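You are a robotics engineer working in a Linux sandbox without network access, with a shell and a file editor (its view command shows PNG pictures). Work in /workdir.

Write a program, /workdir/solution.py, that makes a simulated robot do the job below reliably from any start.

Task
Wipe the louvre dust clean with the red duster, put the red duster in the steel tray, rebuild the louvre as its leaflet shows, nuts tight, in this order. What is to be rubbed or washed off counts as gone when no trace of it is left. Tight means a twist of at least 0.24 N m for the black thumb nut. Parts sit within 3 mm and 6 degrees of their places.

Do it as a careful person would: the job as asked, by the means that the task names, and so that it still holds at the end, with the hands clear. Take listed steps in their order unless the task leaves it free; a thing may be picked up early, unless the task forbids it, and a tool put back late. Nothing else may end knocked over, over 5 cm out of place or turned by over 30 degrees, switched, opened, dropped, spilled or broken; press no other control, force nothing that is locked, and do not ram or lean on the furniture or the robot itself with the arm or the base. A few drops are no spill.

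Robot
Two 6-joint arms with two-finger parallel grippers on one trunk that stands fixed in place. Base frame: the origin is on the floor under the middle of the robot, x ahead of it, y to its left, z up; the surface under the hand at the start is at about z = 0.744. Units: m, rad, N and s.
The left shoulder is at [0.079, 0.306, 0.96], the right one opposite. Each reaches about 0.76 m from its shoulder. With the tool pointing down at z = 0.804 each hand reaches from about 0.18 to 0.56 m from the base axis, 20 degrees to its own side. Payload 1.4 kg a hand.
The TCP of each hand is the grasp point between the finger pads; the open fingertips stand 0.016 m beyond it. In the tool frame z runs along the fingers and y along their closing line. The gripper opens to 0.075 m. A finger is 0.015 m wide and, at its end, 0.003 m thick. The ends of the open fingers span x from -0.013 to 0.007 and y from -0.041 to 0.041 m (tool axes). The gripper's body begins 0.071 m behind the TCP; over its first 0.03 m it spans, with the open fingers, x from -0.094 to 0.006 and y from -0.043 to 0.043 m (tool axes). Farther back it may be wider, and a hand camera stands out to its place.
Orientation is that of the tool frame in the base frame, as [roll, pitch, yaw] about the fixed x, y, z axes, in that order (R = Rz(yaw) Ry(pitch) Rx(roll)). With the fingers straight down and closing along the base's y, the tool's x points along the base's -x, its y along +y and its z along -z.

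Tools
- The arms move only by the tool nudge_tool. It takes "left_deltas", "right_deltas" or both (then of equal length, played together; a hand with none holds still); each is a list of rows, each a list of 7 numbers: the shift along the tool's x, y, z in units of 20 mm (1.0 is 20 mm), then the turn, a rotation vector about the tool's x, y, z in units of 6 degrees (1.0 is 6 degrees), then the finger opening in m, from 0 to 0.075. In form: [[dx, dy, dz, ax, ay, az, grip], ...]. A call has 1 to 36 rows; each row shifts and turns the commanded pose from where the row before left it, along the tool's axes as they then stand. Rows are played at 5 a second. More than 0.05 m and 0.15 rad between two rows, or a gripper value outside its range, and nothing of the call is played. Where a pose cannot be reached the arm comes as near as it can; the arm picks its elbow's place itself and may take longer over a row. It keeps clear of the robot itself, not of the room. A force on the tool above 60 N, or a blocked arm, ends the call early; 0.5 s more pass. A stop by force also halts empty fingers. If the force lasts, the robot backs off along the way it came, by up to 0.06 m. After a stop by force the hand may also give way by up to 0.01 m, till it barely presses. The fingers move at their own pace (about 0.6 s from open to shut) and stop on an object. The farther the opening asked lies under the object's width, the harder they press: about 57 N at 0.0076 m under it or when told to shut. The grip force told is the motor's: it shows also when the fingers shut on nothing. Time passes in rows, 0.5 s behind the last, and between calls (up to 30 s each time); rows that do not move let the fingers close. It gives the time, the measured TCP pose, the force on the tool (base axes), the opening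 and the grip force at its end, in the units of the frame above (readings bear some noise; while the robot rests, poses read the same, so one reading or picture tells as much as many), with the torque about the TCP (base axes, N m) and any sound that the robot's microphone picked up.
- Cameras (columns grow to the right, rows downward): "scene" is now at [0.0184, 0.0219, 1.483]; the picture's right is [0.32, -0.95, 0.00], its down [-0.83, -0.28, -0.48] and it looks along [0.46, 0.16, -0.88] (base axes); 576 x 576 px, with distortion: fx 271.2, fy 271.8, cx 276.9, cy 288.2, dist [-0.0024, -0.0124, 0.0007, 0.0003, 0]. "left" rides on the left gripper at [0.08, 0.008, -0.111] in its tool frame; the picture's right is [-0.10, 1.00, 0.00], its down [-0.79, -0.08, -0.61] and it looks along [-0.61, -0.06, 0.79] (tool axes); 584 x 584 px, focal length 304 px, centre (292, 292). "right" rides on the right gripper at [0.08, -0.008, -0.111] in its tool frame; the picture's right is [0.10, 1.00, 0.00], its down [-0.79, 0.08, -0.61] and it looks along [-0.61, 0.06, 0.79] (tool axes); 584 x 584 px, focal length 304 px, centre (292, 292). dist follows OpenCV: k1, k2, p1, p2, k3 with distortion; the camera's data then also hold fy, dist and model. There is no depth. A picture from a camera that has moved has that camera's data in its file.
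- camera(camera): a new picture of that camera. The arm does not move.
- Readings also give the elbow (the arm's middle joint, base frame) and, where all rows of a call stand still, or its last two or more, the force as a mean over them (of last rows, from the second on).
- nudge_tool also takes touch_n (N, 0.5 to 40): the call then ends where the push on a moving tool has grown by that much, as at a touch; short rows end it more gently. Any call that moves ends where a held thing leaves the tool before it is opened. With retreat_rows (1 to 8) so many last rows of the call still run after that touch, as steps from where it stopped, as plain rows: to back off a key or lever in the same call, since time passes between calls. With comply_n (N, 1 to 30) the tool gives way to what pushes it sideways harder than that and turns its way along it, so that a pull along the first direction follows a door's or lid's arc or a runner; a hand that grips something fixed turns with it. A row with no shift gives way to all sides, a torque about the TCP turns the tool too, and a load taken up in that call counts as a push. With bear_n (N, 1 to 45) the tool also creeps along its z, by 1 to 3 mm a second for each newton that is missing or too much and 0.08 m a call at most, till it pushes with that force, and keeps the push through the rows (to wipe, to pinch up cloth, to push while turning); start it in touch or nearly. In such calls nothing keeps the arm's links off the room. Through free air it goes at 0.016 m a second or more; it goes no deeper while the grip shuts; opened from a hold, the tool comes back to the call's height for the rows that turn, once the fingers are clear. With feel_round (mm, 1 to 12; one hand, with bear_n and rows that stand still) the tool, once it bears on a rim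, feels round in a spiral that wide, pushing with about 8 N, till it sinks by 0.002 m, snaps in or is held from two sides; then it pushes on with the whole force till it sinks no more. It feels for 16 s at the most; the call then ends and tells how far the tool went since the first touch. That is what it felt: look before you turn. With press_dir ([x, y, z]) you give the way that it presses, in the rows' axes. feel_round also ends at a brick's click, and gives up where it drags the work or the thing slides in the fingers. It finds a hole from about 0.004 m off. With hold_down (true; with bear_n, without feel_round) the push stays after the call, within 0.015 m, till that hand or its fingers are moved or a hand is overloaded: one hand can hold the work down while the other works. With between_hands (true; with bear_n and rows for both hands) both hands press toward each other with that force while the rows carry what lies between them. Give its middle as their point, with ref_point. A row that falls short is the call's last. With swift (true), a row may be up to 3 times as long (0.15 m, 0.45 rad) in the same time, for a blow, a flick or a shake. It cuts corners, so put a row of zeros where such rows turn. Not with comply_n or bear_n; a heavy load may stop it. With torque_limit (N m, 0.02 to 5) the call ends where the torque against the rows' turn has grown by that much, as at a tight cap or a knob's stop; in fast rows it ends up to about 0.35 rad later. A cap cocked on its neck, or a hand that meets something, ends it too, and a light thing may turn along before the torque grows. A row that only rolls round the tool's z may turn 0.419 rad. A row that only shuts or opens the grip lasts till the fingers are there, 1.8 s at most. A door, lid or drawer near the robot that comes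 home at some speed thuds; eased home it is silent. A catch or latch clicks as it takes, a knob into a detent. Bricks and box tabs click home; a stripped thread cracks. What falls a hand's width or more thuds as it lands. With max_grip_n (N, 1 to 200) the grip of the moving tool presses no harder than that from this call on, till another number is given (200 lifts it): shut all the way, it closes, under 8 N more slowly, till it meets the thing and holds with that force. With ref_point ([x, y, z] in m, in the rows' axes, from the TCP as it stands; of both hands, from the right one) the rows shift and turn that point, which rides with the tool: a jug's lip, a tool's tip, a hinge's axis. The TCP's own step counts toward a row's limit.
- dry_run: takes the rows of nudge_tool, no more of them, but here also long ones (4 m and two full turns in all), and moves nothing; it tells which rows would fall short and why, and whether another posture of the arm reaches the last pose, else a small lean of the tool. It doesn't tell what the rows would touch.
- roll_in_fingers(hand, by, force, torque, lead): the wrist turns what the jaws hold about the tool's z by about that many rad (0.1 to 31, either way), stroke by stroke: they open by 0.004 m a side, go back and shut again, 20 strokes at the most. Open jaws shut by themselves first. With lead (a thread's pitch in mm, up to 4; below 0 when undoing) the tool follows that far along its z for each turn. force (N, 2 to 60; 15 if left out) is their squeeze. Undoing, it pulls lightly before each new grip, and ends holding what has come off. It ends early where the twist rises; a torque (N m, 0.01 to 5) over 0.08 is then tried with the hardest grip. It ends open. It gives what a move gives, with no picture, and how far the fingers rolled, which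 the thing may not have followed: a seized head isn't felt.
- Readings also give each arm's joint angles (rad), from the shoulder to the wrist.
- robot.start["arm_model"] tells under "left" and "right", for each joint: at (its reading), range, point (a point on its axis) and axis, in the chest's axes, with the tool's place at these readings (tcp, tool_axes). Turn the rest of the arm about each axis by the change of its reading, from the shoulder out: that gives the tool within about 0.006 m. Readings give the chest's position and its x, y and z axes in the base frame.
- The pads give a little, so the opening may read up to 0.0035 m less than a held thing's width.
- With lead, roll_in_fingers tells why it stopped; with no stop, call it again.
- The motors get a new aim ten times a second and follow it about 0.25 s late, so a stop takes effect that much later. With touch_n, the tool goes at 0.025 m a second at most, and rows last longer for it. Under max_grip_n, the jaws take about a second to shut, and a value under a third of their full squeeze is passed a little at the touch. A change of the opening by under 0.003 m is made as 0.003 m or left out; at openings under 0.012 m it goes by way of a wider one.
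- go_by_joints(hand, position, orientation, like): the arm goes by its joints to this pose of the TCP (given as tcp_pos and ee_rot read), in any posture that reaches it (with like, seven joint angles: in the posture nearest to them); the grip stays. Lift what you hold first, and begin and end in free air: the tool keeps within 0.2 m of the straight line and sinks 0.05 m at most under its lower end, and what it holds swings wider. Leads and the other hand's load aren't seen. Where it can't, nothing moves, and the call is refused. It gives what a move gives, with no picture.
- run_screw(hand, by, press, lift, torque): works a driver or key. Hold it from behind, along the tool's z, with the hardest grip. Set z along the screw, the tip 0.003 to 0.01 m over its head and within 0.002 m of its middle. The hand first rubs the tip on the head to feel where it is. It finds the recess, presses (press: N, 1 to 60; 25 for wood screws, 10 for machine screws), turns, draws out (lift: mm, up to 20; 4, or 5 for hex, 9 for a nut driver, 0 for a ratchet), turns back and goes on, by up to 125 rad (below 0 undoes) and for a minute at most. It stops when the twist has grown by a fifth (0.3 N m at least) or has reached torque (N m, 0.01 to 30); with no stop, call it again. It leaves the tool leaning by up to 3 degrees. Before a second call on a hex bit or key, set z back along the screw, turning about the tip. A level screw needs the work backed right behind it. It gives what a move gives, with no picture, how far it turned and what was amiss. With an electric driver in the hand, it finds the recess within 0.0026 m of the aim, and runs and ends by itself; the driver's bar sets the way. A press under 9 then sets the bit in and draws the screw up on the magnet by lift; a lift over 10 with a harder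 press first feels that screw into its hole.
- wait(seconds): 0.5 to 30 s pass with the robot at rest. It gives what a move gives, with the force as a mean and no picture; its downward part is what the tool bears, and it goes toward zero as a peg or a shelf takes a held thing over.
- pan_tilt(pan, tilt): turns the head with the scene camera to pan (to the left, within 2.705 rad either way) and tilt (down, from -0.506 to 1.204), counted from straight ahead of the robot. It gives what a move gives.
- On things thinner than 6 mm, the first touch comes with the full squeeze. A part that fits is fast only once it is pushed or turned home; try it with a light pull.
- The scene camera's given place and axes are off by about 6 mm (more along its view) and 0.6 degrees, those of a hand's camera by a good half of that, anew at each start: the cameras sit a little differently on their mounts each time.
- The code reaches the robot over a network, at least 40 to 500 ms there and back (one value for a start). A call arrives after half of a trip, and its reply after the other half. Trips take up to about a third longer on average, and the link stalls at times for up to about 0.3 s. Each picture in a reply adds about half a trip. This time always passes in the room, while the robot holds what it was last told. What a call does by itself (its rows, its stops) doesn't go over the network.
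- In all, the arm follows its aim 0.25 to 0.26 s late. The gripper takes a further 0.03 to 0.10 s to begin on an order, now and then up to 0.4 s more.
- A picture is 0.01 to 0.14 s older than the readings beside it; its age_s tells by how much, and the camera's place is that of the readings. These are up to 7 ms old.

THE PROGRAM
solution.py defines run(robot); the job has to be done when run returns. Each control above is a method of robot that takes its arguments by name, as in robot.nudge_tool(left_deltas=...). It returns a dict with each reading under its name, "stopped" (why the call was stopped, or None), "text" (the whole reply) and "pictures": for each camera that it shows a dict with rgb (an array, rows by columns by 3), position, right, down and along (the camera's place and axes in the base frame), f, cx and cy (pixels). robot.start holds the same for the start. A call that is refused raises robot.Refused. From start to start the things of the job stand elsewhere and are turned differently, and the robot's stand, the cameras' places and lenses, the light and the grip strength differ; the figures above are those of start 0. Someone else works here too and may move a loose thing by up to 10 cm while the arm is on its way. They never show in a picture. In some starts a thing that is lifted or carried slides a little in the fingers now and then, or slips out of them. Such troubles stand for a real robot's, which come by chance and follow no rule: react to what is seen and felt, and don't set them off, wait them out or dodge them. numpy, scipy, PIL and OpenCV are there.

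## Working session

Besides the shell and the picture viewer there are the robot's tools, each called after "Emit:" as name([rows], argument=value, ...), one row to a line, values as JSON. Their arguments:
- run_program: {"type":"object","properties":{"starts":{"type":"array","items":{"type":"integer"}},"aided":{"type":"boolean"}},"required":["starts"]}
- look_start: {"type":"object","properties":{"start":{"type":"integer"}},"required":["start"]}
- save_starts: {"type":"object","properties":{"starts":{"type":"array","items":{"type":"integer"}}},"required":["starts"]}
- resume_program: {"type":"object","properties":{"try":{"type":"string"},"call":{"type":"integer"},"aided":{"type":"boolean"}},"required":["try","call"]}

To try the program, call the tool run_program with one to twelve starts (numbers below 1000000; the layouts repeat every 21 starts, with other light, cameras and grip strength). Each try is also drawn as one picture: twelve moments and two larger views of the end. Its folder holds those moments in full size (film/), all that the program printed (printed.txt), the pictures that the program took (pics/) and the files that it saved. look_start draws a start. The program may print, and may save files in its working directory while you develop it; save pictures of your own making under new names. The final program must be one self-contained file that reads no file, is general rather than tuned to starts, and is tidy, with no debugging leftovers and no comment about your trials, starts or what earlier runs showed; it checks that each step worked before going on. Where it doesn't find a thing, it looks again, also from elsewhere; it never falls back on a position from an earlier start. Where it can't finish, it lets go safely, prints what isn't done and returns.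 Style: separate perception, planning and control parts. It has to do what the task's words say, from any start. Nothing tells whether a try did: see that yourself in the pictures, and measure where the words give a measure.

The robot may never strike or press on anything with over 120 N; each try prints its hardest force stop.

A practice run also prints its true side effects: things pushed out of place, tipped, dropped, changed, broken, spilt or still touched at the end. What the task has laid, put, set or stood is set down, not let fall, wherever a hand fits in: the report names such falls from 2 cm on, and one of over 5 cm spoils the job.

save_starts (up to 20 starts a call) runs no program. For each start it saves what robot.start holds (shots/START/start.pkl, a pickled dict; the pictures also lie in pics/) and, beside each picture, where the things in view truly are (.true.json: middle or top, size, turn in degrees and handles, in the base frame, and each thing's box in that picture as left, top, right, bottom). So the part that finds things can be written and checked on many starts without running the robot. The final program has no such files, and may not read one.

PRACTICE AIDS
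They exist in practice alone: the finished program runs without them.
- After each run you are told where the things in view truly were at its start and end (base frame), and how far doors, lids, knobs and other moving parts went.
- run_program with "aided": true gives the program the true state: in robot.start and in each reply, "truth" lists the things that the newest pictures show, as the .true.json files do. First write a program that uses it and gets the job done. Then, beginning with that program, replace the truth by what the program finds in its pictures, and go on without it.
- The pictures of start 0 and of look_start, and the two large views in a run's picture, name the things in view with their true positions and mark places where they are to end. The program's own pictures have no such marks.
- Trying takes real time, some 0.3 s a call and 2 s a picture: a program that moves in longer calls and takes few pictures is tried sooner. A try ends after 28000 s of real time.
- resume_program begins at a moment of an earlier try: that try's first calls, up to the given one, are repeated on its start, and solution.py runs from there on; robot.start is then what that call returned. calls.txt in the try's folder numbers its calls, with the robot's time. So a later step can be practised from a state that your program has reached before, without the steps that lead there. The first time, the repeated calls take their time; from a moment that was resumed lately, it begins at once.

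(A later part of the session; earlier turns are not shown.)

View /workdir/v/a.png

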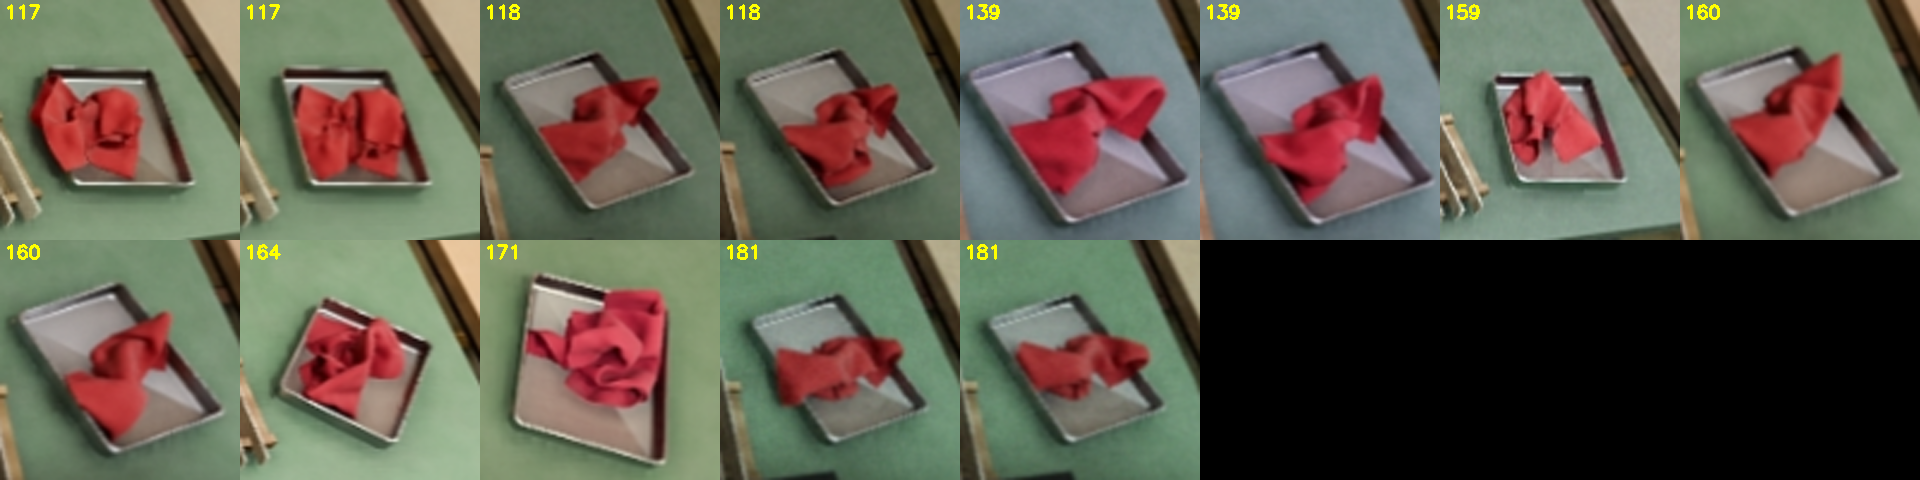

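```bash
cd /workdir && ./lg 053_start164 0 48 | cut -c1-260; grep -n -i "dust\|wiped" runs/053_start164/printed.txt | head -20; ls runs | tail -30
```

```text
0 == finding the louvre and its parts t 0.0 real 0
5 stock duster(172-294) tray(52-468) strip(35397) strip(35456) vane(-16295) vane(-10320) vane(-1-278) vane(-20269) vane(-7-226) vane(-5-252) vane(2-304) vane(-25244) vane(-30218) bar(187-72) nut(83545) nut(215267) nut(234191) nut
5 == wiping the dust off t 8.5 real 22
5 pinch right 0.25 [165.9 -295.6 -17.1] yaw -3.9 tilt 20.0 roll 0.0 [171.9 -294.1 -1 0] |[0 -0.5 1.5] 1.3
21 fingers 0.0034 50.1 |[-2.1 0.2 -1.4] 0.8
29 wiped [129 -134.3 139.5] yaw 37.1 tilt 41.8 roll -0.2
31 dust 0.15 0
33 dust 0.45 0
35 dust 0.33 0
37 dust 0.25 0
39 dust 0.35 0
39 dust left False
39 == putting the duster in the tray t 87.4 real 345 |[0 1.7 -3.4] -0.5
44 fingers 0.0352 0.2
48 stock duster(58-460) tray(52-468) [1 1 2 9 1 4]
48 in tray True ((1.0) array([0.39 10.4]))
48 == finish t 110.2 real 426
48 END t 110.2 real 426 left 0
047_start159
047_start160
047_start161
047_start172
047_start181
047_start193
048_start181
049_start181
050_start181
051_start181
052_start162
052_start163
052_start164
052_start165
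052_start166
052_start168
052_start169
052_start170
052_start171
052_start173
052_start174
052_start175
053_start117
053_start118
053_start139
053_start159
053_start160
053_start164
053_start171
053_start181
```

```bash
cd /workdir && grep -n "class Wiper" src/85_handling.py && sed -n "$(grep -n 'class Wiper' src/85_handling.py | cut -d: -f1),\$p" src/85_handling.py
```

```text
455:class Wiper:
class Wiper:
    """Pinches the duster up, wipes with it and lays it down."""

    ALOFT = 0.14
    LANES = np.array([(128, -132), (128, 132), (138, 132), (138, -132), (146, -132), (146, 132), (133, 132), (133, -132)]) * MM

    def __init__(self, workplace):
        self.workplace, self.room, self.arm = workplace, workplace.room, None

    def aloft(self, tool):
        return within_reach(self.arm.calibration, raised(tool, self.ALOFT - tool[2, 3]))

    def load(self):
        hanging = place_of(self.arm.tool) + np.array([(0.04, 0, -0.1), (-0.04, 0, -0.1), (0, 0.04, -0.1), (0, -0.04, -0.1)])
        return apply(inv(self.arm.tool), hanging)

    def has_duster(self):
        """Whether the duster hangs from the fingers; if not, where it lies is no longer known."""
        if self.arm is not None and self.arm.opening < 0.002:
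            picture = self.workplace.picture(self.arm)
            red = picture.share_of("red", apply(self.arm.tool, np.stack(grid((0.012, 0.018), span(0.006, 0.003), [0.016]), -1)))
            if not red or red < 0.3:
                self.room.things.remove(self.room.held)
                self.arm = self.room.held = None
        return self.arm is not None

    def pinches(self, cloth):
        return {arm: Pinch(self.room, arm, cloth) for arm in self.workplace.arms}

    def is_handy(self, cloth):
        return min(pinch.cost for pinch in self.pinches(cloth).values()) < 1.3

    def drawn_near(self):
        """Finds the duster, and draws it nearer if a hand could at best pinch its hem."""
        for drags_left in (2, 1, 0):
            self.workplace.find({DUSTER: 1})
            cloths = self.room.all_of(DUSTER)
            if not cloths:
                raise Trouble("the duster is not to be found")
            drag = drags_left and not self.is_handy(cloths[0]) and best_drag(self.room, self.workplace.arms, cloths, self.is_handy)
            if not drag or np.isinf(drag.cost):
                return cloths[0]
            self.come_over(drag.arm, drag.tool, drag.thing)
            drag.arm.drag(drag.tool, drag.way)
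            self.room.things.remove(drag.thing)

    def come_over(self, arm, tool, cloth):
        self.workplace.use(arm)
        self.workplace.travel(arm, within_reach(arm.calibration, raised(tool, 0.09)), grip=Hand.OPEN)
        red = self.workplace.picture(arm).share_of("red", cloth.points[norm(cloth.points - place_of(tool)) < 0.06])
        if red is not None and red < 0.65:
            self.room.things.remove(cloth)
            raise Trouble("the duster is not where it was seen")

    def take(self, pinch):
        arm, cloth = pinch.arm, pinch.cloth
        if np.isinf(pinch.cost):
            self.room.things.remove(cloth)
            raise Trouble("no hand can get at the duster")
        self.come_over(arm, pinch.tool, cloth)
        arm.glide(raised(pinch.tool, 0.05), Pinch.OPENING, step=0.01)
        arm.press(pinch.tool)
        arm.set_fingers(0)
        self.arm, self.room.held = arm, cloth
        arm.glide(raised(pinch.tool, HOVER), step=0.012)
        arm.glide(self.aloft(pinch.tool), step=0.02)
        if not self.has_duster():
            raise Trouble("the fingers did not get the duster")

    def fetch_for(self, points):
        """Gets the duster into a hand that reaches these points, by way of the other hand if need be."""
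        costs = {arm: leaning(self.room, arm, points)[1] for arm in self.workplace.arms}
        if np.isinf(min(costs.values())):
            raise Trouble("no hand reaches there with the duster")
        for _ in range(3):
            if not self.has_duster():
                pinches = self.pinches(self.drawn_near())
                self.take(pinches[min(pinches, key=lambda arm: pinches[arm].cost + min(costs[arm], 12))])
            if np.isfinite(costs[self.arm]):
                return
            self.lay(self.meeting_place())
        raise Trouble("the duster cannot be handed over")

    def meeting_place(self):
        """Where this hand can lay the duster down and the other can pinch it up."""
        other = self.workplace.other(self.arm)
        spots = free_spots(self.room, [arm.calibration for arm in self.workplace.arms], 0.05, most=8)
        loose = [thing.box() for thing in self.room.things if thing.part is not DUSTER]
        spots += [spot for spot in np.array([(0, v, TABLE) for v in (-0.06, -0.03, 0, 0.03)]) if self.room.distance(spot[None, None], loose)[0] > 0.045]
        costs = [leaning(self.room, self.arm, [spot + 0.02 * UP])[1] + Pinch(self.room, other, Cloth(spot[None], np.ones(1))).cost for spot in spots]
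        if not np.isfinite(costs).any():
            raise Trouble("there is no place to hand the duster over")
        return spots[np.argmin(costs)]

    def lay(self, spot):
        """Lowers the duster onto a spot, lets go and looks where it lies."""
        arm, tips = self.arm, spot + 0.02 * UP
        tool = on_fingertips(tips, leaning(self.room, arm, [tips])[0])
        self.workplace.travel(arm, self.aloft(tool), self.load())
        arm.glide(raised(tool, HOVER), step=0.015)
        arm.press(tool, step=0.01)
        arm.set_fingers(0.035)
        self.room.things.remove(self.room.held)
        arm.glide(raised(tool, HOVER), Hand.OPEN, step=0.01)
        arm.glide(self.aloft(tool), step=0.02)
        self.arm = self.room.held = None
        self.workplace.overview([DUSTER, TRAY])

    def stroke_ends(self):
        return np.c_[self.LANES, np.full(len(self.LANES), 0.008)]

    def wipe(self, depth):
        """Lands the duster on the far rail so that it trails inward, and strokes to and fro along the band."""
        arm = self.arm
        axes = leaning(self.room, arm, self.stroke_ends())[0]
        self.workplace.travel(arm, self.aloft(on_fingertips(np.array([0.06, -0.06, 0]), axes)), self.load())
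        arm.press(on_fingertips(np.r_[self.LANES[0], 0.012], axes), step=0.015)
        path = np.vstack([np.linspace(a, b, int(norm(b - a) / 0.02) + 2)[1:] for a, b in zip(self.LANES, self.LANES[1:])])
        arm.play(arm.led(on_fingertips(np.c_[path, np.full(len(path), -depth)], axes)))
        arm.glide(self.aloft(arm.tool), step=0.02)

    def dust_left(self):
        """Looks at the band from several places, past the duster. Tells whether any dust shows."""
        clean, dusty = np.zeros(len(BAND)), np.zeros(len(BAND))
        for v in (-0.07, 0.07, -0.13, 0.13, 0.0):
            if ((clean > 0) & (clean >= dusty)).mean() > 0.997:
                break
            joints, _ = viewpoint(self.room, self.arm.calibration, self.arm.q, [(0.15, v, 0)], nearest=0.2, gap=0.01, load=self.load())
            if joints is not None:
                self.arm.play(self.workplace.way_to(self.arm, joints, self.load()))
                seen, dust = dust_in(self.workplace.picture(self.arm))
                clean, dusty = clean + (seen & ~dust), dusty + dust
        return (dusty > clean).sum() > 5
```

```bash
cd /workdir && ls runs/053_start164 runs/053_start164/film runs/053_start164/pics; cat runs/053_start164/printed.txt | tail -30 | cut -c1-600; cat dev/dv.py | head -80
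```

```text
runs/053_start164:
calls.txt
data.pkl
film
film.png
log.txt
pics
printed.txt
solution.py
state0.pkl
state39.pkl
state48.pkl
state5.pkl

runs/053_start164/film:
00_0s.png
01_9s.png
02_9s.png
03_27s.png
04_39s.png
05_51s.png
06_58s.png
07_71s.png
08_85s.png
09_103s.png
10_110s.png
11_111s.png

runs/053_start164/pics:
000_left.json
000_left.png
000_right.json
000_right.png
000_scene.json
000_scene.png
005_scene.json
005_scene.png
006_scene.json
006_scene.png
009_right.json
009_right.png
012_right.json
012_right.png
014_right.json
014_right.png
017_right.json
017_right.png
019_right.json
019_right.png
023_right.json
023_right.png
041_right.json
041_right.png
044_right.json
044_right.png
046_right.json
046_right.png
049_right.json
049_right.png
051_right.json
051_right.png
063_scene.json
063_scene.png
import subprocess,sys,pickle,glob,json,time
subprocess.run([sys.executable,'/workdir/dev/build.py','lib'])
from lib import *
from snaps import sheet,load
np.set_printoptions(precision=2,suppress=True,linewidth=200)
def shot(i):
    s=pickle.load(open(f'/workdir/shots/{i}/start.pkl','rb'));T={}
    for f in glob.glob(f'/workdir/shots/{i}/pics/*.true.json'):
        d=json.load(open(f))
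        for t in (d if isinstance(d,list) else d.get('things',d)): T[(t['name'],tuple(t.get('centre') or t['top']))]=t
    s['truth']=list(T.values());return s
def true_frame(truth):
    d=[t for t in truth if t['name']=='louvre dust']
    if not d: return None
    d=d[0];return flat_pose(*d['centre'],wrap((d['yaw']+90)*DEG,np.pi))@pose([-0.135,0,-0.0005])
def dots(img,pic,points,col=(255,0,0),sc=1,r=12):
    for u,v in pic.project(points):
        if abs(u)<2000 and abs(v)<2000: cv2.circle(img,(int(((u+.5)*sc-.5)*16),int(((v+.5)*sc-.5)*16)),r,col,-1,cv2.LINE_AA,4)
    return img
def canvas(pic,sc=1,blind=False):
    o=np.clip(pic.raw,0,255)
    if blind: o=o+(pic.blind[...,None]>0)*np.array([0,0,60])
    return cv2.resize(np.clip(o,0,255).astype(np.uint8),None,fx=sc,fy=sc,interpolation=cv2.INTER_CUBIC)
def show_fit(img,f,col=(255,0,0),sc=1):
    P=apply(f.pivot,f.points);return dots(img,f.picture,P[f.picture.shows(P)],col,sc)
from PIL import Image
def rawpic(run,n):
    d=json.load(open(f'/workdir/runs/{run}/pics/{n}.json'));d['rgb']=np.array(Image.open(f'/workdir/runs/{run}/pics/{n}.png').convert('RGB'));return d
rd=lambda r,h:pose(r[h+'_tcp_pos'],Rotation.from_euler('xyz',r[h+'_ee_rot']).as_matrix())
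def wires(img,pic,lines,col=(255,0,0),sc=1):
    for L in lines: cv2.polylines(img,[(((pic.project(np.array(L))+.5)*sc-.5)*16).astype(np.int32)],False,col,1,cv2.LINE_AA,4)
    return img
def boxlines(b):
    c=b.corners();return [c[[i,j]] for i in range(8) for j in range(i+1,8) if bin(i^j).count('1')==1]
def rundir(run): return glob.glob(f'/workdir/runs/{run}')[0].split('/')[-1]
def data(run):
    d=pickle.load(open(f'/workdir/runs/{rundir(run)}/data.pkl','rb'))
    fs=[f.split('/')[-1][:-4] for f in glob.glob(f'/workdir/runs/{rundir(run)}/pics/*.png')];fs=sorted((f for f in fs if int(f.split('_')[0])),key=lambda f:int(f.split('_')[0]))
    live=[r for r in d['pics'] if r['n']]
    fs=fs[-len(live):]
    for r,f in zip(live,fs): r['file']=f
    d['pics']=[r for r in live if 'file' in r];return d
def getpic(run,rec):
    p=Picture(rawpic(rundir(run),rec['file']));p.camera=rec['camera'];p.blind=np.unpackbits(rec['blind'])[:np.prod(rec['shape'])].reshape(rec['shape']);p.balance(rec['white']);return p
def label(o,t): cv2.putText(o,str(t),(4,18),0,0.6,(255,255,0),2);return o
def state(run,n):
    import lib
    class U(pickle.Unpickler):
        def persistent_load(s,k): return None if k=='ROBOT' else eval(k,vars(lib))
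    return U(open(f'/workdir/runs/{rundir(run)}/state{n}.pkl','rb')).load()[0]
PARTS={p.name:p for p in (VANE,BAR,STRIP,NUT,TRAY,DUSTER)}
def room_at(d,r):
    room=Room(d['base']);room.table=d['table']
    for m,h in d['leaflet']: b=Box(m,2*h);b.middle=m;room.leaflet.append(b)
    for n,T,f in r['things']:
        t=Thing(PARTS[n],T,f);room.things.append(t)
    return room
exec(open('/workdir/dev/compat.py').read())
```

```bash
cd /workdir && cat dev/log.py; sed -n 1,60p dev/job.py
```

```text
import pickle as _pk,time as _time,os as _os,traceback as _tb
np.set_printoptions(precision=2,suppress=True,linewidth=200)
SC=np.array([57.3]*3+[1000]*3)
_LOG=open('log.txt','w');_N=[0];_PICS=[];_T0=_time.time();_CELL=[None]
def LOG(*a): print(f'[{_N[0]}]',*a,file=_LOG,flush=True)
def P6(T): return np.r_[place_of(T)*1000,yaw_of(T)/DEG].round(1)
def TL(T):
    R=T[:3,:3];yaw=np.arctan2(-R[0,1],R[1,1]);return f'{(place_of(T)*1000).round(1)} yaw {yaw/DEG:.1f} tilt {np.arcsin(np.clip(-R[2,0],-1,1))/DEG:.1f} roll {np.arcsin(R[2,1])/DEG:.1f}'
class Spy:
    def __init__(s,robot): s.r=robot;s.start=robot.start;s.Refused=robot.Refused;s.truth={};s.t=0;s.last=robot.start;s.note(robot.start)
    def note(s,r):
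        s.t=r.get('t',s.t)
        for t in r.get('truth',[]): s.truth[(t['name'],tuple(np.round(t.get('centre') or t['top'],2)))]=t
    def watch(s,r):
        c=_CELL[0];old=s.__dict__.setdefault('seen',[])
        for t in r.get('truth',[]):
            if not c or t['name'] in('red duster','louvre dust'): continue
            p=apply(c.base,[t.get('centre') or t['top']])[0];same=[o for o in old if o[0]==t['name'] and norm(o[1]-p)<0.013]
            o=min(same,key=lambda o:norm(o[1]-p)) if same else None
            if o is None: old.append([t['name'],p])
            elif norm(o[1]-p)>0.002:
                if p[2]<-0.008 and o[1][2]<-0.008 and not(abs(p[0])<.03 and abs(p[1])<.14 and 'vane' in t['name']): LOG('  MOVED',t['name'].split()[-1],(o[1]*1000).round()[:2],'by',((p-o[1])*1000).round(),t.get('tilt'))
                o[1]=p
    def __getattr__(s,n):
        f=getattr(s.r,n)
        def g(**k):
            try: r=f(**k)
            except Exception as e: LOG('REFUSED',n,e);raise
            _N[0]+=1;s.note(r);s.watch(r);s.last=r
            if r.get('stopped'): LOG('STOPPED',n,r['stopped'],{a:b for a,b in k.items() if 'deltas' not in a})
            for line in r['text'].split('\n'):
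                key=line.split(':')[0]
                if not(key in r and key not in('sound',) or line.startswith(('t:','truth')) or not line.strip()) and n!='camera': LOG('TEXT',line[:300])
            return r
        return g
def wrap_method(cls,name,after):
    f=getattr(cls,name)
    def g(self,*a,**k):
        r=f(self,*a,**k);after(self,r,*a,**k);return r
    setattr(cls,name,g)
def _keep(cell,p,*a,**k):
    name=a[0].name if a and isinstance(a[0],Arm) else 'scene';arm=a[0] if name!='scene' else None
    _PICS.append(dict(n=_N[0],cam=name,camera=p.camera,blind=np.packbits(p.blind>0),shape=p.blind.shape,white=np.median((arm.whites if arm else cell.scene_whites) or [np.ones(3)],0),tool=arm.tool if arm else None,opening=arm.opening if arm else None,things=[(t.part.name,t.place,t.fitted) for t in cell.room.things],fits=[]));p.rec=_PICS[-1];_CELL[0]=cell
    if arm: LOG('pic',name,TL(arm.tool),'frame',getattr(p,'frame',None),'rest',arm.calibration.rest*SC)
wrap_method(Workplace,'picture',_keep);wrap_method(Workplace,'scene_picture',_keep)
def _fit(f,r,picture,shape,*a,**k):
    if shape is FRAME: picture.frame=(f.matched,f.seen)
    elif hasattr(picture,'rec') and hasattr(shape,'name'): picture.rec['fits'].append((shape.name,f.place,f.matched,f.seen))
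wrap_method(Fit,'__init__',_fit)
def dump(robot,**extra):
    c=_CELL[0];_pk.dump(dict(pics=_PICS,truth=list(robot.truth.values()),base=c and c.base,table=c and c.room.table,leaflet=c and [(b.middle,b.half) for b in c.room.leaflet],**extra),open('data.pkl','wb'))
class _Pk(_pk.Pickler):
    def persistent_id(s,o):
        if isinstance(o,Spy): return 'ROBOT'
        if isinstance(o,Grip): return 'GRIPS[%s]'%s.persistent_id(o.part)
        if isinstance(o,(type,Part,Shape)):
            for k,v in globals().items():
                if v is o and (not isinstance(o,type) or o.__module__==Box.__module__): return k
def checkpoint(obj,robot,name=''):
    with open(f'state{_N[0]}.pkl','wb') as f: _Pk(f,2).dump((obj,robot.truth))
    LOG('=== CHECKPOINT',name,'t',robot.t,'real',round(_time.time()-_T0))
def restore(robot):
    if 'RESUME' not in globals(): return None
    class U(_pk.Unpickler):
        def persistent_load(s,k): return robot if k=='ROBOT' else eval(k)
    obj,robot.truth=U(open(f'/workdir/runs/{RESUME[0]}/state{RESUME[1]}.pkl','rb')).load();_N[0]=RESUME[1];return obj
def TRUE(c,name,near):
    r=c.robot
    if not hasattr(c,'Fi'):
        d=[t for t in r.truth.values() if t['name']=='louvre dust']
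        if not d: return ''
        c.Fi=pose([-0.0015,0.001,0])@inv(flat_pose(*d[0]['centre'],-yaw_of(c.base))@pose([-0.135,0,0]))
    ts=sorted([(apply(c.Fi,[t['centre']])[0],t) for t in r.last.get('truth',[]) if name in t['name'] and 'centre' in t],key=lambda x:norm(x[0]-near))[:1]
    return ['true']+[((p*1000).round(1).tolist(),t.get('tilt')) for p,t in ts]
print=lambda *a,_p=print,**k:_p(*a,**k) if k else LOG("PRINT",str(a[0])[:90])
exec(open('/workdir/dev/compat.py').read())
def before(cls,name,fn):
    f=getattr(cls,name)
    def g(self,*a,**k): fn(self,*a,**k);return f(self,*a,**k)
    setattr(cls,name,g)
_LF=[None]
wrap_method(Fit,'__init__',lambda f,r,*a,**k:_LF.__setitem__(0,f))
FT=lambda:f'fit {_LF[0].matched}/{_LF[0].seen}/{_LF[0].total} {(_LF[0].motion*SC).round(1)}'
Trouble.__init__=lambda s,*a:LOG('TROUBLE',*a)
wrap_method(Job,'do',lambda j,r,*a:r and LOG('SKIPPED',r))
before(Job,'do',lambda j,*a:checkpoint(j,j.robot,j.steps[0][0] if j.steps and a[0]!='finish' else 'finish'))
wrap_method(Workplace,'take_stock',lambda c,r,p,parts,*a:LOG('stock',' '.join(f'{t.part.name.split()[-1]}({t.place[0,3]*1000:.0f},{t.place[1,3]*1000:.0f})' for t in r),[len(c.room.all_of(P)) for P in Job.STOCK]))
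before(Fitter,'pick',lambda s,g:LOG('grasp',g.arm.name,round(g.cost,2),TL(g.tool),'->',TL(g.goal@g.hold)))
wrap_method(Arm,'set_fingers',lambda a,r,*x:LOG('fingers',a.opening,a.squeeze))
_KD=[]
wrap_method(Arm,'press',lambda a,r,T,**k:(LOG(' press',(a.miss(T)*SC).round(1)[3:],a.force[2]),_KD.append((a.name,a.q,a.aimed_joints,a.force,a.moment))))
before(Arm,'comb',lambda a,T,p,r:LOG('comb',r*1000))
wrap_method(Arm,'poise',lambda a,r,T,*x:LOG(' poise',(a.miss(T)*SC).round(1)[2:]))
wrap_method(Fitter,'carry',lambda s,r,h:LOG('held',r or 'UNSEEN',FT(),TRUE(s.workplace,s.grasp.thing.part.name,place_of(_LF[0].place)),'mine',P6(s.grasp.arm.tool@s.in_hand@pose([0,0,-s.grasp.thing.part.size[2]/2]))))
wrap_method(Fitter,'swing_onto_far_stud',lambda s,r,*a:LOG('swung',r,FT()))
wrap_method(Fitter,'work_in',lambda s,r,T,p,e:LOG('in',r,s.grasp.thing.part.name[-3:],((apply(s.grasp.arm.tool,[p])-apply(T,[p]))[0]@s.grasp.goal[:3,:3]*1000).round(1)))
wrap_method(Fitter,'is_caught',lambda s,r,*a:LOG('caught',r))
_H={}
wrap_method(NutSetter,'sinks_at',lambda s,r,*a:_H.__setitem__('pk',_H.get('pk',0)+1))
wrap_method(NutSetter,'set_on',lambda s,r:LOG('in',r,'nut',(s.miss()@_H['job'].fitter.grasp.goal[:3,:3]*1000).round(1),'pecks',_H.pop('pk')-1))
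wrap_method(BarLayer,'move',lambda s,r,*a:_H.setdefault('mv',[]).append((place_of(inv(s.pocket)@s.arm.tool@s.corner)*[1,-s.side,1]/MM).round().astype(int)))
wrap_method(BarLayer,'lay_in',lambda s,r:LOG('laid',r,*_H.pop('mv')[:6]))
def _slid(a,r,rep):
    j=_H.get('job');f=j and getattr(j,'fitter',None)
    if not(f and f.grasp and f.grasp.arm is a and f.in_hand is not None): return
    P=f.grasp.thing.part;c=apply(a.tool@f.in_hand,[[0,0,-P.size[2]/2]])[0]
    if _H.get('g') is not f.grasp: _H.update(g=f.grasp,p=None,lost=False)
    if a.grip>0: _H['lost']=True
    if not f.holding and a.opening<P.size[1] and not _H['lost']: LOG('  LOST',P.name,a.opening,(c*1000).round());_H['lost']=True
    ts=sorted([(apply(j.workplace.base,[t['centre']])[0],t) for t in rep.get('truth',[]) if P.name in t['name'] and 'centre' in t],key=lambda x:norm(x[0]-c))[:1]
    if ts and norm(ts[0][0]-c)<0.06 and f.holding:
        p=apply(inv(a.tool),[ts[0][0]-_OFF(j.workplace)])[0];p=apply(inv(f.grasp.hold@pose()) if 0 else f.grasp.hold,[p])[0]
        if _H['p'] is None: _H['p']=p
        elif norm(p-_H['p'])>0.0035: LOG('  SLID',P.name.split()[-1],((p-_H['p'])*1000).round(),'tilt',ts[0][1].get('tilt'),'h',round(c[2]*1000));_H['p']=p
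def _OFF(c):
    TRUE(c,'',0*UP) if not hasattr(c,'Fi') else 0
    return -apply(c.Fi@inv(c.base),[[0,0,0]])[0] if hasattr(c,'Fi') else 0
wrap_method(Arm,'take',_slid)
wrap_method(Fitter,'sits_right',lambda s,r,a,T,P,g,*x:LOG('sits',r,TRUE(s.workplace,P.name,place_of(g))))
wrap_method(Arm,'settle',lambda a,r,T,*x:'VERB' in globals() and LOG('  settle q',((a.q-a.calibration.joints(T))*1000).round(),'aim',((a.aimed_joints-a.calibration.joints(T))*1000).round(),'lag',(a.lag*1000).round()))
before(Arm,'drag',lambda a,T,w:LOG('drag',a.name,TL(T),w*1000))
def _far(j):
    j.workplace.find({NUT:1});n=max(j.room.all_of(NUT),key=lambda n:min(norm(place_of(n.place)-place_of(a.calibration.root)) for a in j.workplace.arms));j.fitter.take([n],[pose([*STUDS[0],0.019])]);j.fitter.put_aside()
Job.far=_far
_TW=[]
wrap_method(NutDriver,'offset',lambda s,r:r>.0035 and _TW.append('o%d'%round(r*1000)))
wrap_method(NutDriver,'stroke',lambda s,r,*a:_TW.append('S' if s.arm.stopped else round(float(s.arm.moment[2])*100)))
wrap_method(NutDriver,'tighten',lambda s,r:_TW.append('T%d'%round(s.arm.moment[2]*100)))
def _rd(s,r): LOG('driven',r,s.arm.name,round((s.turning.first-s.turning.last)/DEG),TL(s.turning.tools(0.))[-20:],*_TW);_TW.clear()
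wrap_method(NutDriver,'run_down',_rd)
before(Wiper,'take',lambda s,p:LOG('pinch',p.arm.name,round(p.cost,2),TL(p.tool),P6(p.cloth.place)))
wrap_method(Wiper,'wipe',lambda s,r,d:LOG('wiped',TL(s.arm.tool)))
wrap_method(Wiper,'dust_left',lambda s,r:LOG('dust left',r))
wrap_method(Cloth,'lies_in',lambda s,r,t,*x:LOG('in tray',r,(lambda l:((np.abs(l)<TRAY.size[:2]/2+0.008).all(1).mean().round(2),l.mean(0)*1000))(apply(inv(t.place),s.points)[:,:2])))
wrap_method(Workplace,'hunt',lambda s,r,ps,P,T:LOG('HUNT',P.name,P6(T),r is not None and (P6(r),r[2,:3].round(2)),TRUE(s,P.name,place_of(T if r is None else r))))
def _wrapf(name,after):
```

```bash
cd /workdir && cat > dev/t80.py <<'E'
import pickle,glob,sys
for f in sorted(glob.glob(f'/workdir/runs/{sys.argv[1]}*/data.pkl')):
    d=pickle.load(open(f,'rb'))
    print(f.split('/')[-2],[{k:v for k,v in t.items() if k!='name'} for t in d['truth'] if t['name']=='louvre dust'])
E
python dev/t80.py 053; python dev/t80.py 052; cat runs/053_start164/printed.txt | head
```

```text
053_start117 [{'centre': [0.599, 0.079, 0.772], 'size': [0.22, 0.04, 0.001], 'yaw': -79.0, 'tilt': 0, 'foot_top_z': [0.771, 0.772]}]
053_start118 [{'centre': [0.479, -0.126, 0.777], 'size': [0.22, 0.04, 0.001], 'yaw': -99.0, 'tilt': 0, 'foot_top_z': [0.777, 0.778]}]
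053_start139 [{'centre': [0.479, -0.126, 0.777], 'size': [0.22, 0.04, 0.001], 'yaw': -99.0, 'tilt': 0, 'foot_top_z': [0.777, 0.778]}]
053_start159 [{'centre': [0.599, 0.078, 0.772], 'size': [0.22, 0.04, 0.001], 'yaw': -79.0, 'tilt': 0, 'foot_top_z': [0.771, 0.772]}]
053_start160 [{'centre': [0.479, -0.126, 0.777], 'size': [0.22, 0.04, 0.001], 'yaw': -99.0, 'tilt': 0, 'foot_top_z': [0.777, 0.778]}]
053_start164 [{'centre': [0.563, -0.055, 0.781], 'size': [0.22, 0.04, 0.001], 'yaw': -91.0, 'tilt': 0, 'foot_top_z': [0.78, 0.781]}]
053_start171 [{'centre': [0.538, 0.184, 0.771], 'size': [0.22, 0.04, 0.001], 'yaw': -100.0, 'tilt': 0, 'foot_top_z': [0.771, 0.772]}]
053_start181 [{'centre': [0.479, -0.126, 0.777], 'size': [0.22, 0.04, 0.001], 'yaw': -99.0, 'tilt': 0, 'foot_top_z': [0.777, 0.778]}]
052_start162 [{'centre': [0.493, 0.041, 0.775], 'size': [0.22, 0.04, 0.001], 'yaw': -81.0, 'tilt': 0, 'foot_top_z': [0.774, 0.775]}]
052_start163 [{'centre': [0.511, 0.211, 0.77], 'size': [0.22, 0.04, 0.001], 'yaw': -93.0, 'tilt': 0, 'foot_top_z': [0.769, 0.77]}]
052_start164 [{'centre': [0.563, -0.055, 0.781], 'size': [0.22, 0.04, 0.001], 'yaw': -91.0, 'tilt': 0, 'foot_top_z': [0.78, 0.781]}]
052_start165 [{'centre': [0.468, 0.055, 0.781], 'size': [0.22, 0.04, 0.001], 'yaw': -79.0, 'tilt': 0, 'foot_top_z': [0.781, 0.782]}]
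052_start166 [{'centre': [0.476, 0.282, 0.767], 'size': [0.22, 0.04, 0.001], 'yaw': -87.0, 'tilt': 0, 'foot_top_z': [0.767, 0.768]}]
052_start168 [{'centre': [0.522, 0.227, 0.78], 'size': [0.22, 0.04, 0.001], 'yaw': -97.0, 'tilt': 0, 'foot_top_z': [0.78, 0.781]}]
052_start169 [{'centre': [0.542, 0.354, 0.768], 'size': [0.22, 0.04, 0.001], 'yaw': -79.0, 'tilt': 0, 'foot_top_z': [0.768, 0.769]}]
052_start170 [{'centre': [0.52, 0.177, 0.78], 'size': [0.22, 0.04, 0.001], 'yaw': -101.0, 'tilt': 0, 'foot_top_z': [0.779, 0.78]}]
052_start171 [{'centre': [0.538, 0.184, 0.771], 'size': [0.22, 0.04, 0.001], 'yaw': -100.0, 'tilt': 0, 'foot_top_z': [0.771, 0.772]}]
052_start173 [{'centre': [0.443, 0.412, 0.784], 'size': [0.22, 0.04, 0.001], 'yaw': -76.0, 'tilt': 0, 'foot_top_z': [0.783, 0.784]}]
052_start174 [{'centre': [0.54, -0.12, 0.773], 'size': [0.22, 0.04, 0.001], 'yaw': -97.0, 'tilt': 0, 'foot_top_z': [0.773, 0.774]}]
052_start175 [{'centre': [0.465, 0.074, 0.774], 'size': [0.22, 0.04, 0.001], 'yaw': -77.0, 'tilt': 0, 'foot_top_z': [0.774, 0.775]}]
```

View /workdir/runs/053_start164/film.png

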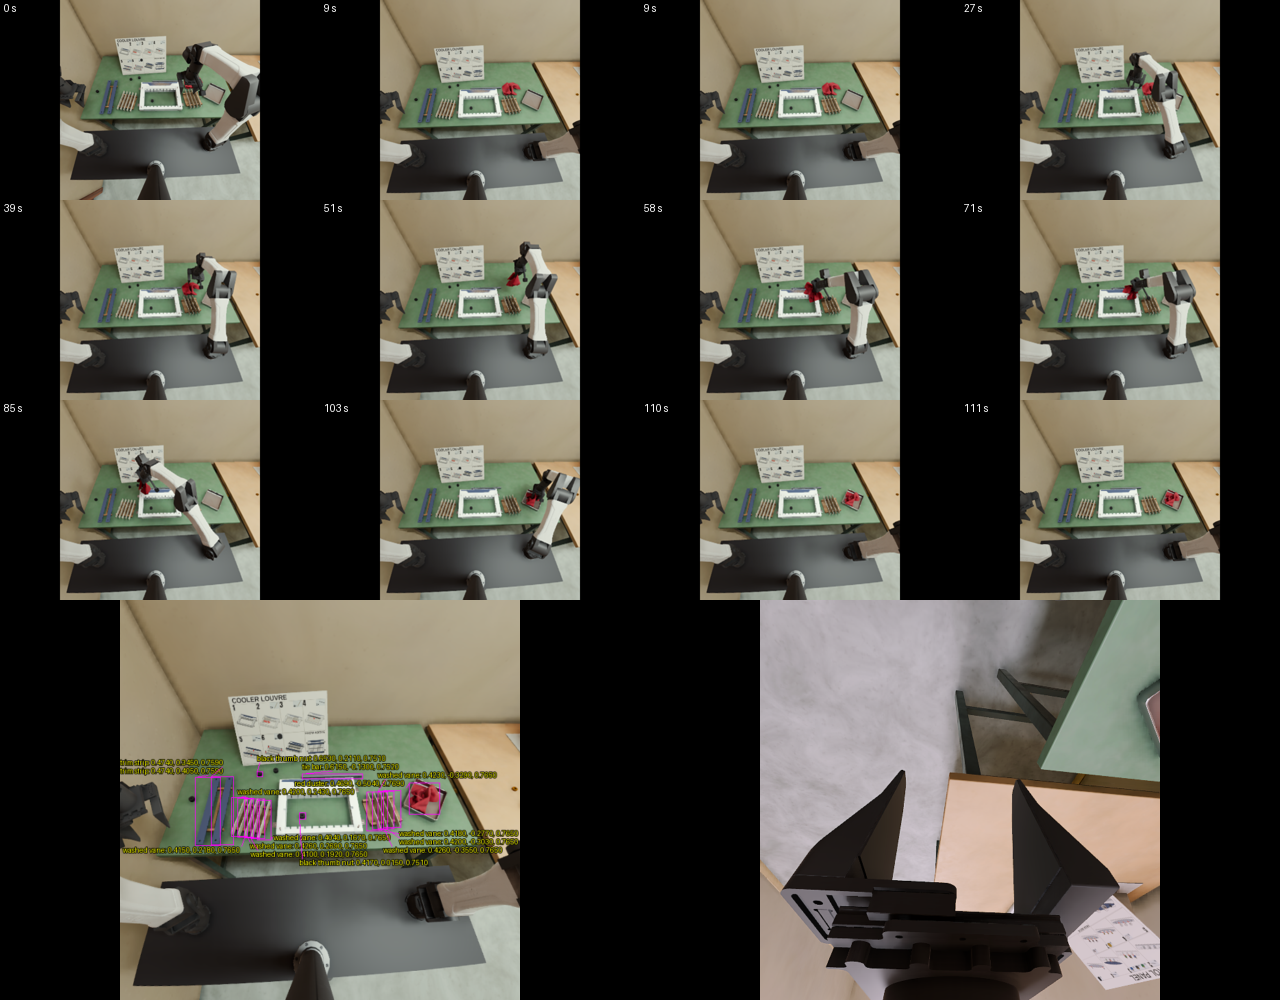

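```bash
cd /workdir && cat dev/t70.py | head -60; sed -n "$(grep -n '^BAND' src/50_finding.py | cut -d: -f1),+3p" src/50_finding.py; sed -n "$(grep -n 'def dust_in' src/50_finding.py | cut -d: -f1),+25p" src/50_finding.py; sed -n 60,200p dev/log.py | tail -12; cat dev/job.py | head -40
```

```text
from dv import *
import re,os
rows=[]
for d in sorted(glob.glob('/workdir/runs/0[34][1379]_start*')):
    run=d.split('/')[-1]
    if run[:3] not in('031','033','039','043','047'): continue
    L=open(d+'/log.txt').read()
    ns=[int(x) for x in re.findall(r'\[(\d+)\] dust [0-9]',L)];w=[int(x) for x in re.findall(r'\[(\d+)\] wiped',L)]
    if not w: continue
    D=data(run)
    for r in D['pics']:
        if r['cam']=='scene' or not(r['n'] in ns or r['n']<18): continue
        p=getpic(run,r);s,du=dust_in(p)
        if not s.any(): continue
        px=p.project(BAND);l=p.read(p.tone('light'),px);top=np.percentile(p.tone('light')[p.blind==0],95)
        tan=p.read(cv2.GaussianBlur(-hue_of(p).sum(2),(0,0),1.5),px)
        rows.append((run,r['n'],sum(x<r['n'] for x in w),s,du,l/top,tan))
pickle.dump(rows,open('/tmp/dust.pkl','wb'))
def dust_in(picture):
    """For each point of the blue band: whether it is seen steeply and lit well enough to judge it, and whether it is dusty."""
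    pixels = picture.project(BAND)
    near_duster = cv2.dilate(opened(picture.tone("red") > 0.3, 3).astype(np.float32), np.ones((15, 15)))
    steep = picture.eye[2] > 0.6 * norm(picture.eye - BAND)
    light = picture.read(picture.tone("light"), pixels) / np.percentile(picture.tone("light"), 97)
    seen = picture.shows(BAND) & steep & (light > 0.22) & (picture.read(near_duster, pixels) == 0)
    if seen.sum() < 60:
        return seen & False, seen & False
    tan = picture.read(cv2.GaussianBlur(-hue_of(picture).sum(2), (0, 0), 1.5), pixels)
    return seen, seen & (light > 0.32) & (light < 0.8) & (tan > np.clip(np.percentile(tan[seen], 40) + 0.2, -0.26, -0.12))


def on_table(place):
    """Whether a nut at this place lies flat on the table."""
    return place[2, 3] < TABLE + NUT.size[2] + 0.005


class Thing:
    """A part and where it was last seen. It is astray if it lies neither in its seat nor as loose parts are laid out."""

    def __init__(self, part, place, fitted=False, astray=False):
        self.part, self.place, self.fitted, self.astray = part, place, fitted, astray
        self.stand = [] if fitted or astray else part.stand_under(place)

    def box(self, margin=0.0):
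        def persistent_load(s,k): return robot if k=='ROBOT' else eval(k)
    obj,robot.truth=U(open(f'/workdir/runs/{RESUME[0]}/state{RESUME[1]}.pkl','rb')).load();_N[0]=RESUME[1];return obj
def TRUE(c,name,near):
    r=c.robot
    if not hasattr(c,'Fi'):
        d=[t for t in r.truth.values() if t['name']=='louvre dust']
        if not d: return ''
        c.Fi=pose([-0.0015,0.001,0])@inv(flat_pose(*d[0]['centre'],-yaw_of(c.base))@pose([-0.135,0,0]))
    ts=sorted([(apply(c.Fi,[t['centre']])[0],t) for t in r.last.get('truth',[]) if name in t['name'] and 'centre' in t],key=lambda x:norm(x[0]-near))[:1]
    return ['true']+[((p*1000).round(1).tolist(),t.get('tilt')) for p,t in ts]
print=lambda *a,_p=print,**k:_p(*a,**k) if k else LOG("PRINT",str(a[0])[:90])
exec(open('/workdir/dev/compat.py').read())
def before(cls,name,fn):
    f=getattr(cls,name)
    def g(self,*a,**k): fn(self,*a,**k);return f(self,*a,**k)
    setattr(cls,name,g)
_LF=[None]
wrap_method(Fit,'__init__',lambda f,r,*a,**k:_LF.__setitem__(0,f))
FT=lambda:f'fit {_LF[0].matched}/{_LF[0].seen}/{_LF[0].total} {(_LF[0].motion*SC).round(1)}'
Trouble.__init__=lambda s,*a:LOG('TROUBLE',*a)
wrap_method(Job,'do',lambda j,r,*a:r and LOG('SKIPPED',r))
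before(Job,'do',lambda j,*a:checkpoint(j,j.robot,j.steps[0][0] if j.steps and a[0]!='finish' else 'finish'))
wrap_method(Workplace,'take_stock',lambda c,r,p,parts,*a:LOG('stock',' '.join(f'{t.part.name.split()[-1]}({t.place[0,3]*1000:.0f},{t.place[1,3]*1000:.0f})' for t in r),[len(c.room.all_of(P)) for P in Job.STOCK]))
before(Fitter,'pick',lambda s,g:LOG('grasp',g.arm.name,round(g.cost,2),TL(g.tool),'->',TL(g.goal@g.hold)))
wrap_method(Arm,'set_fingers',lambda a,r,*x:LOG('fingers',a.opening,a.squeeze))
_KD=[]
wrap_method(Arm,'press',lambda a,r,T,**k:(LOG(' press',(a.miss(T)*SC).round(1)[3:],a.force[2]),_KD.append((a.name,a.q,a.aimed_joints,a.force,a.moment))))
before(Arm,'comb',lambda a,T,p,r:LOG('comb',r*1000))
wrap_method(Arm,'poise',lambda a,r,T,*x:LOG(' poise',(a.miss(T)*SC).round(1)[2:]))
wrap_method(Fitter,'carry',lambda s,r,h:LOG('held',r or 'UNSEEN',FT(),TRUE(s.workplace,s.grasp.thing.part.name,place_of(_LF[0].place)),'mine',P6(s.grasp.arm.tool@s.in_hand@pose([0,0,-s.grasp.thing.part.size[2]/2]))))
wrap_method(Fitter,'swing_onto_far_stud',lambda s,r,*a:LOG('swung',r,FT()))
wrap_method(Fitter,'work_in',lambda s,r,T,p,e:LOG('in',r,s.grasp.thing.part.name[-3:],((apply(s.grasp.arm.tool,[p])-apply(T,[p]))[0]@s.grasp.goal[:3,:3]*1000).round(1)))
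wrap_method(Fitter,'is_caught',lambda s,r,*a:LOG('caught',r))
_H={}
wrap_method(NutSetter,'sinks_at',lambda s,r,*a:_H.__setitem__('pk',_H.get('pk',0)+1))
wrap_method(NutSetter,'set_on',lambda s,r:LOG('in',r,'nut',(s.miss()@_H['job'].fitter.grasp.goal[:3,:3]*1000).round(1),'pecks',_H.pop('pk')-1))
wrap_method(BarLayer,'move',lambda s,r,*a:_H.setdefault('mv',[]).append((place_of(inv(s.pocket)@s.arm.tool@s.corner)*[1,-s.side,1]/MM).round().astype(int)))
wrap_method(BarLayer,'lay_in',lambda s,r:LOG('laid',r,*_H.pop('mv')[:6]))
def _slid(a,r,rep):
    j=_H.get('job');f=j and getattr(j,'fitter',None)
    if not(f and f.grasp and f.grasp.arm is a and f.in_hand is not None): return
    P=f.grasp.thing.part;c=apply(a.tool@f.in_hand,[[0,0,-P.size[2]/2]])[0]
    if _H.get('g') is not f.grasp: _H.update(g=f.grasp,p=None,lost=False)
    if a.grip>0: _H['lost']=True
    if not f.holding and a.opening<P.size[1] and not _H['lost']: LOG('  LOST',P.name,a.opening,(c*1000).round());_H['lost']=True
    ts=sorted([(apply(j.workplace.base,[t['centre']])[0],t) for t in rep.get('truth',[]) if P.name in t['name'] and 'centre' in t],key=lambda x:norm(x[0]-c))[:1]
    if ts and norm(ts[0][0]-c)<0.06 and f.holding:
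        p=apply(inv(a.tool),[ts[0][0]-_OFF(j.workplace)])[0];p=apply(inv(f.grasp.hold@pose()) if 0 else f.grasp.hold,[p])[0]
        if _H['p'] is None: _H['p']=p
        elif norm(p-_H['p'])>0.0035: LOG('  SLID',P.name.split()[-1],((p-_H['p'])*1000).round(),'tilt',ts[0][1].get('tilt'),'h',round(c[2]*1000));_H['p']=p
def _OFF(c):
    TRUE(c,'',0*UP) if not hasattr(c,'Fi') else 0sed: -e expression #1, char 4: unknown command: '
'
```

```bash
cd /workdir && cat > dev/t81.py <<'E'
from dv import *
import re
# rectified band strips: run  nfrom nto
run=sys.argv[1];a,b=int(sys.argv[2]),int(sys.argv[3])
D=data(run);out=[]
U,V=np.meshgrid(np.arange(168,100,-0.25),np.arange(140,-140,-0.25),indexing='ij')
P=np.c_[U.ravel(),V.ravel(),np.zeros(U.size)]*MM
for r in D['pics']:
    if not a<=r['n']<=b: continue
    p=getpic(run,r)
    if p.shows(BAND).mean()<float(sys.argv[4]) : continue
    px=p.project(P).reshape(*U.shape,2).astype(np.float32)
    o=cv2.remap(np.clip(p.raw,0,255).astype(np.uint8),px[...,0],px[...,1],cv2.INTER_CUBIC)
    out.append(label(o,f"{r['n']} {r['cam']}"))
out=out[:int(sys.argv[5]) if len(sys.argv)>5 else 7]
Image.fromarray(np.vstack(out)).save('/workdir/v/a.png')
E
cd dev && python t81.py 053_start164 8 48 0.3 8
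```

```text
(no output)
```

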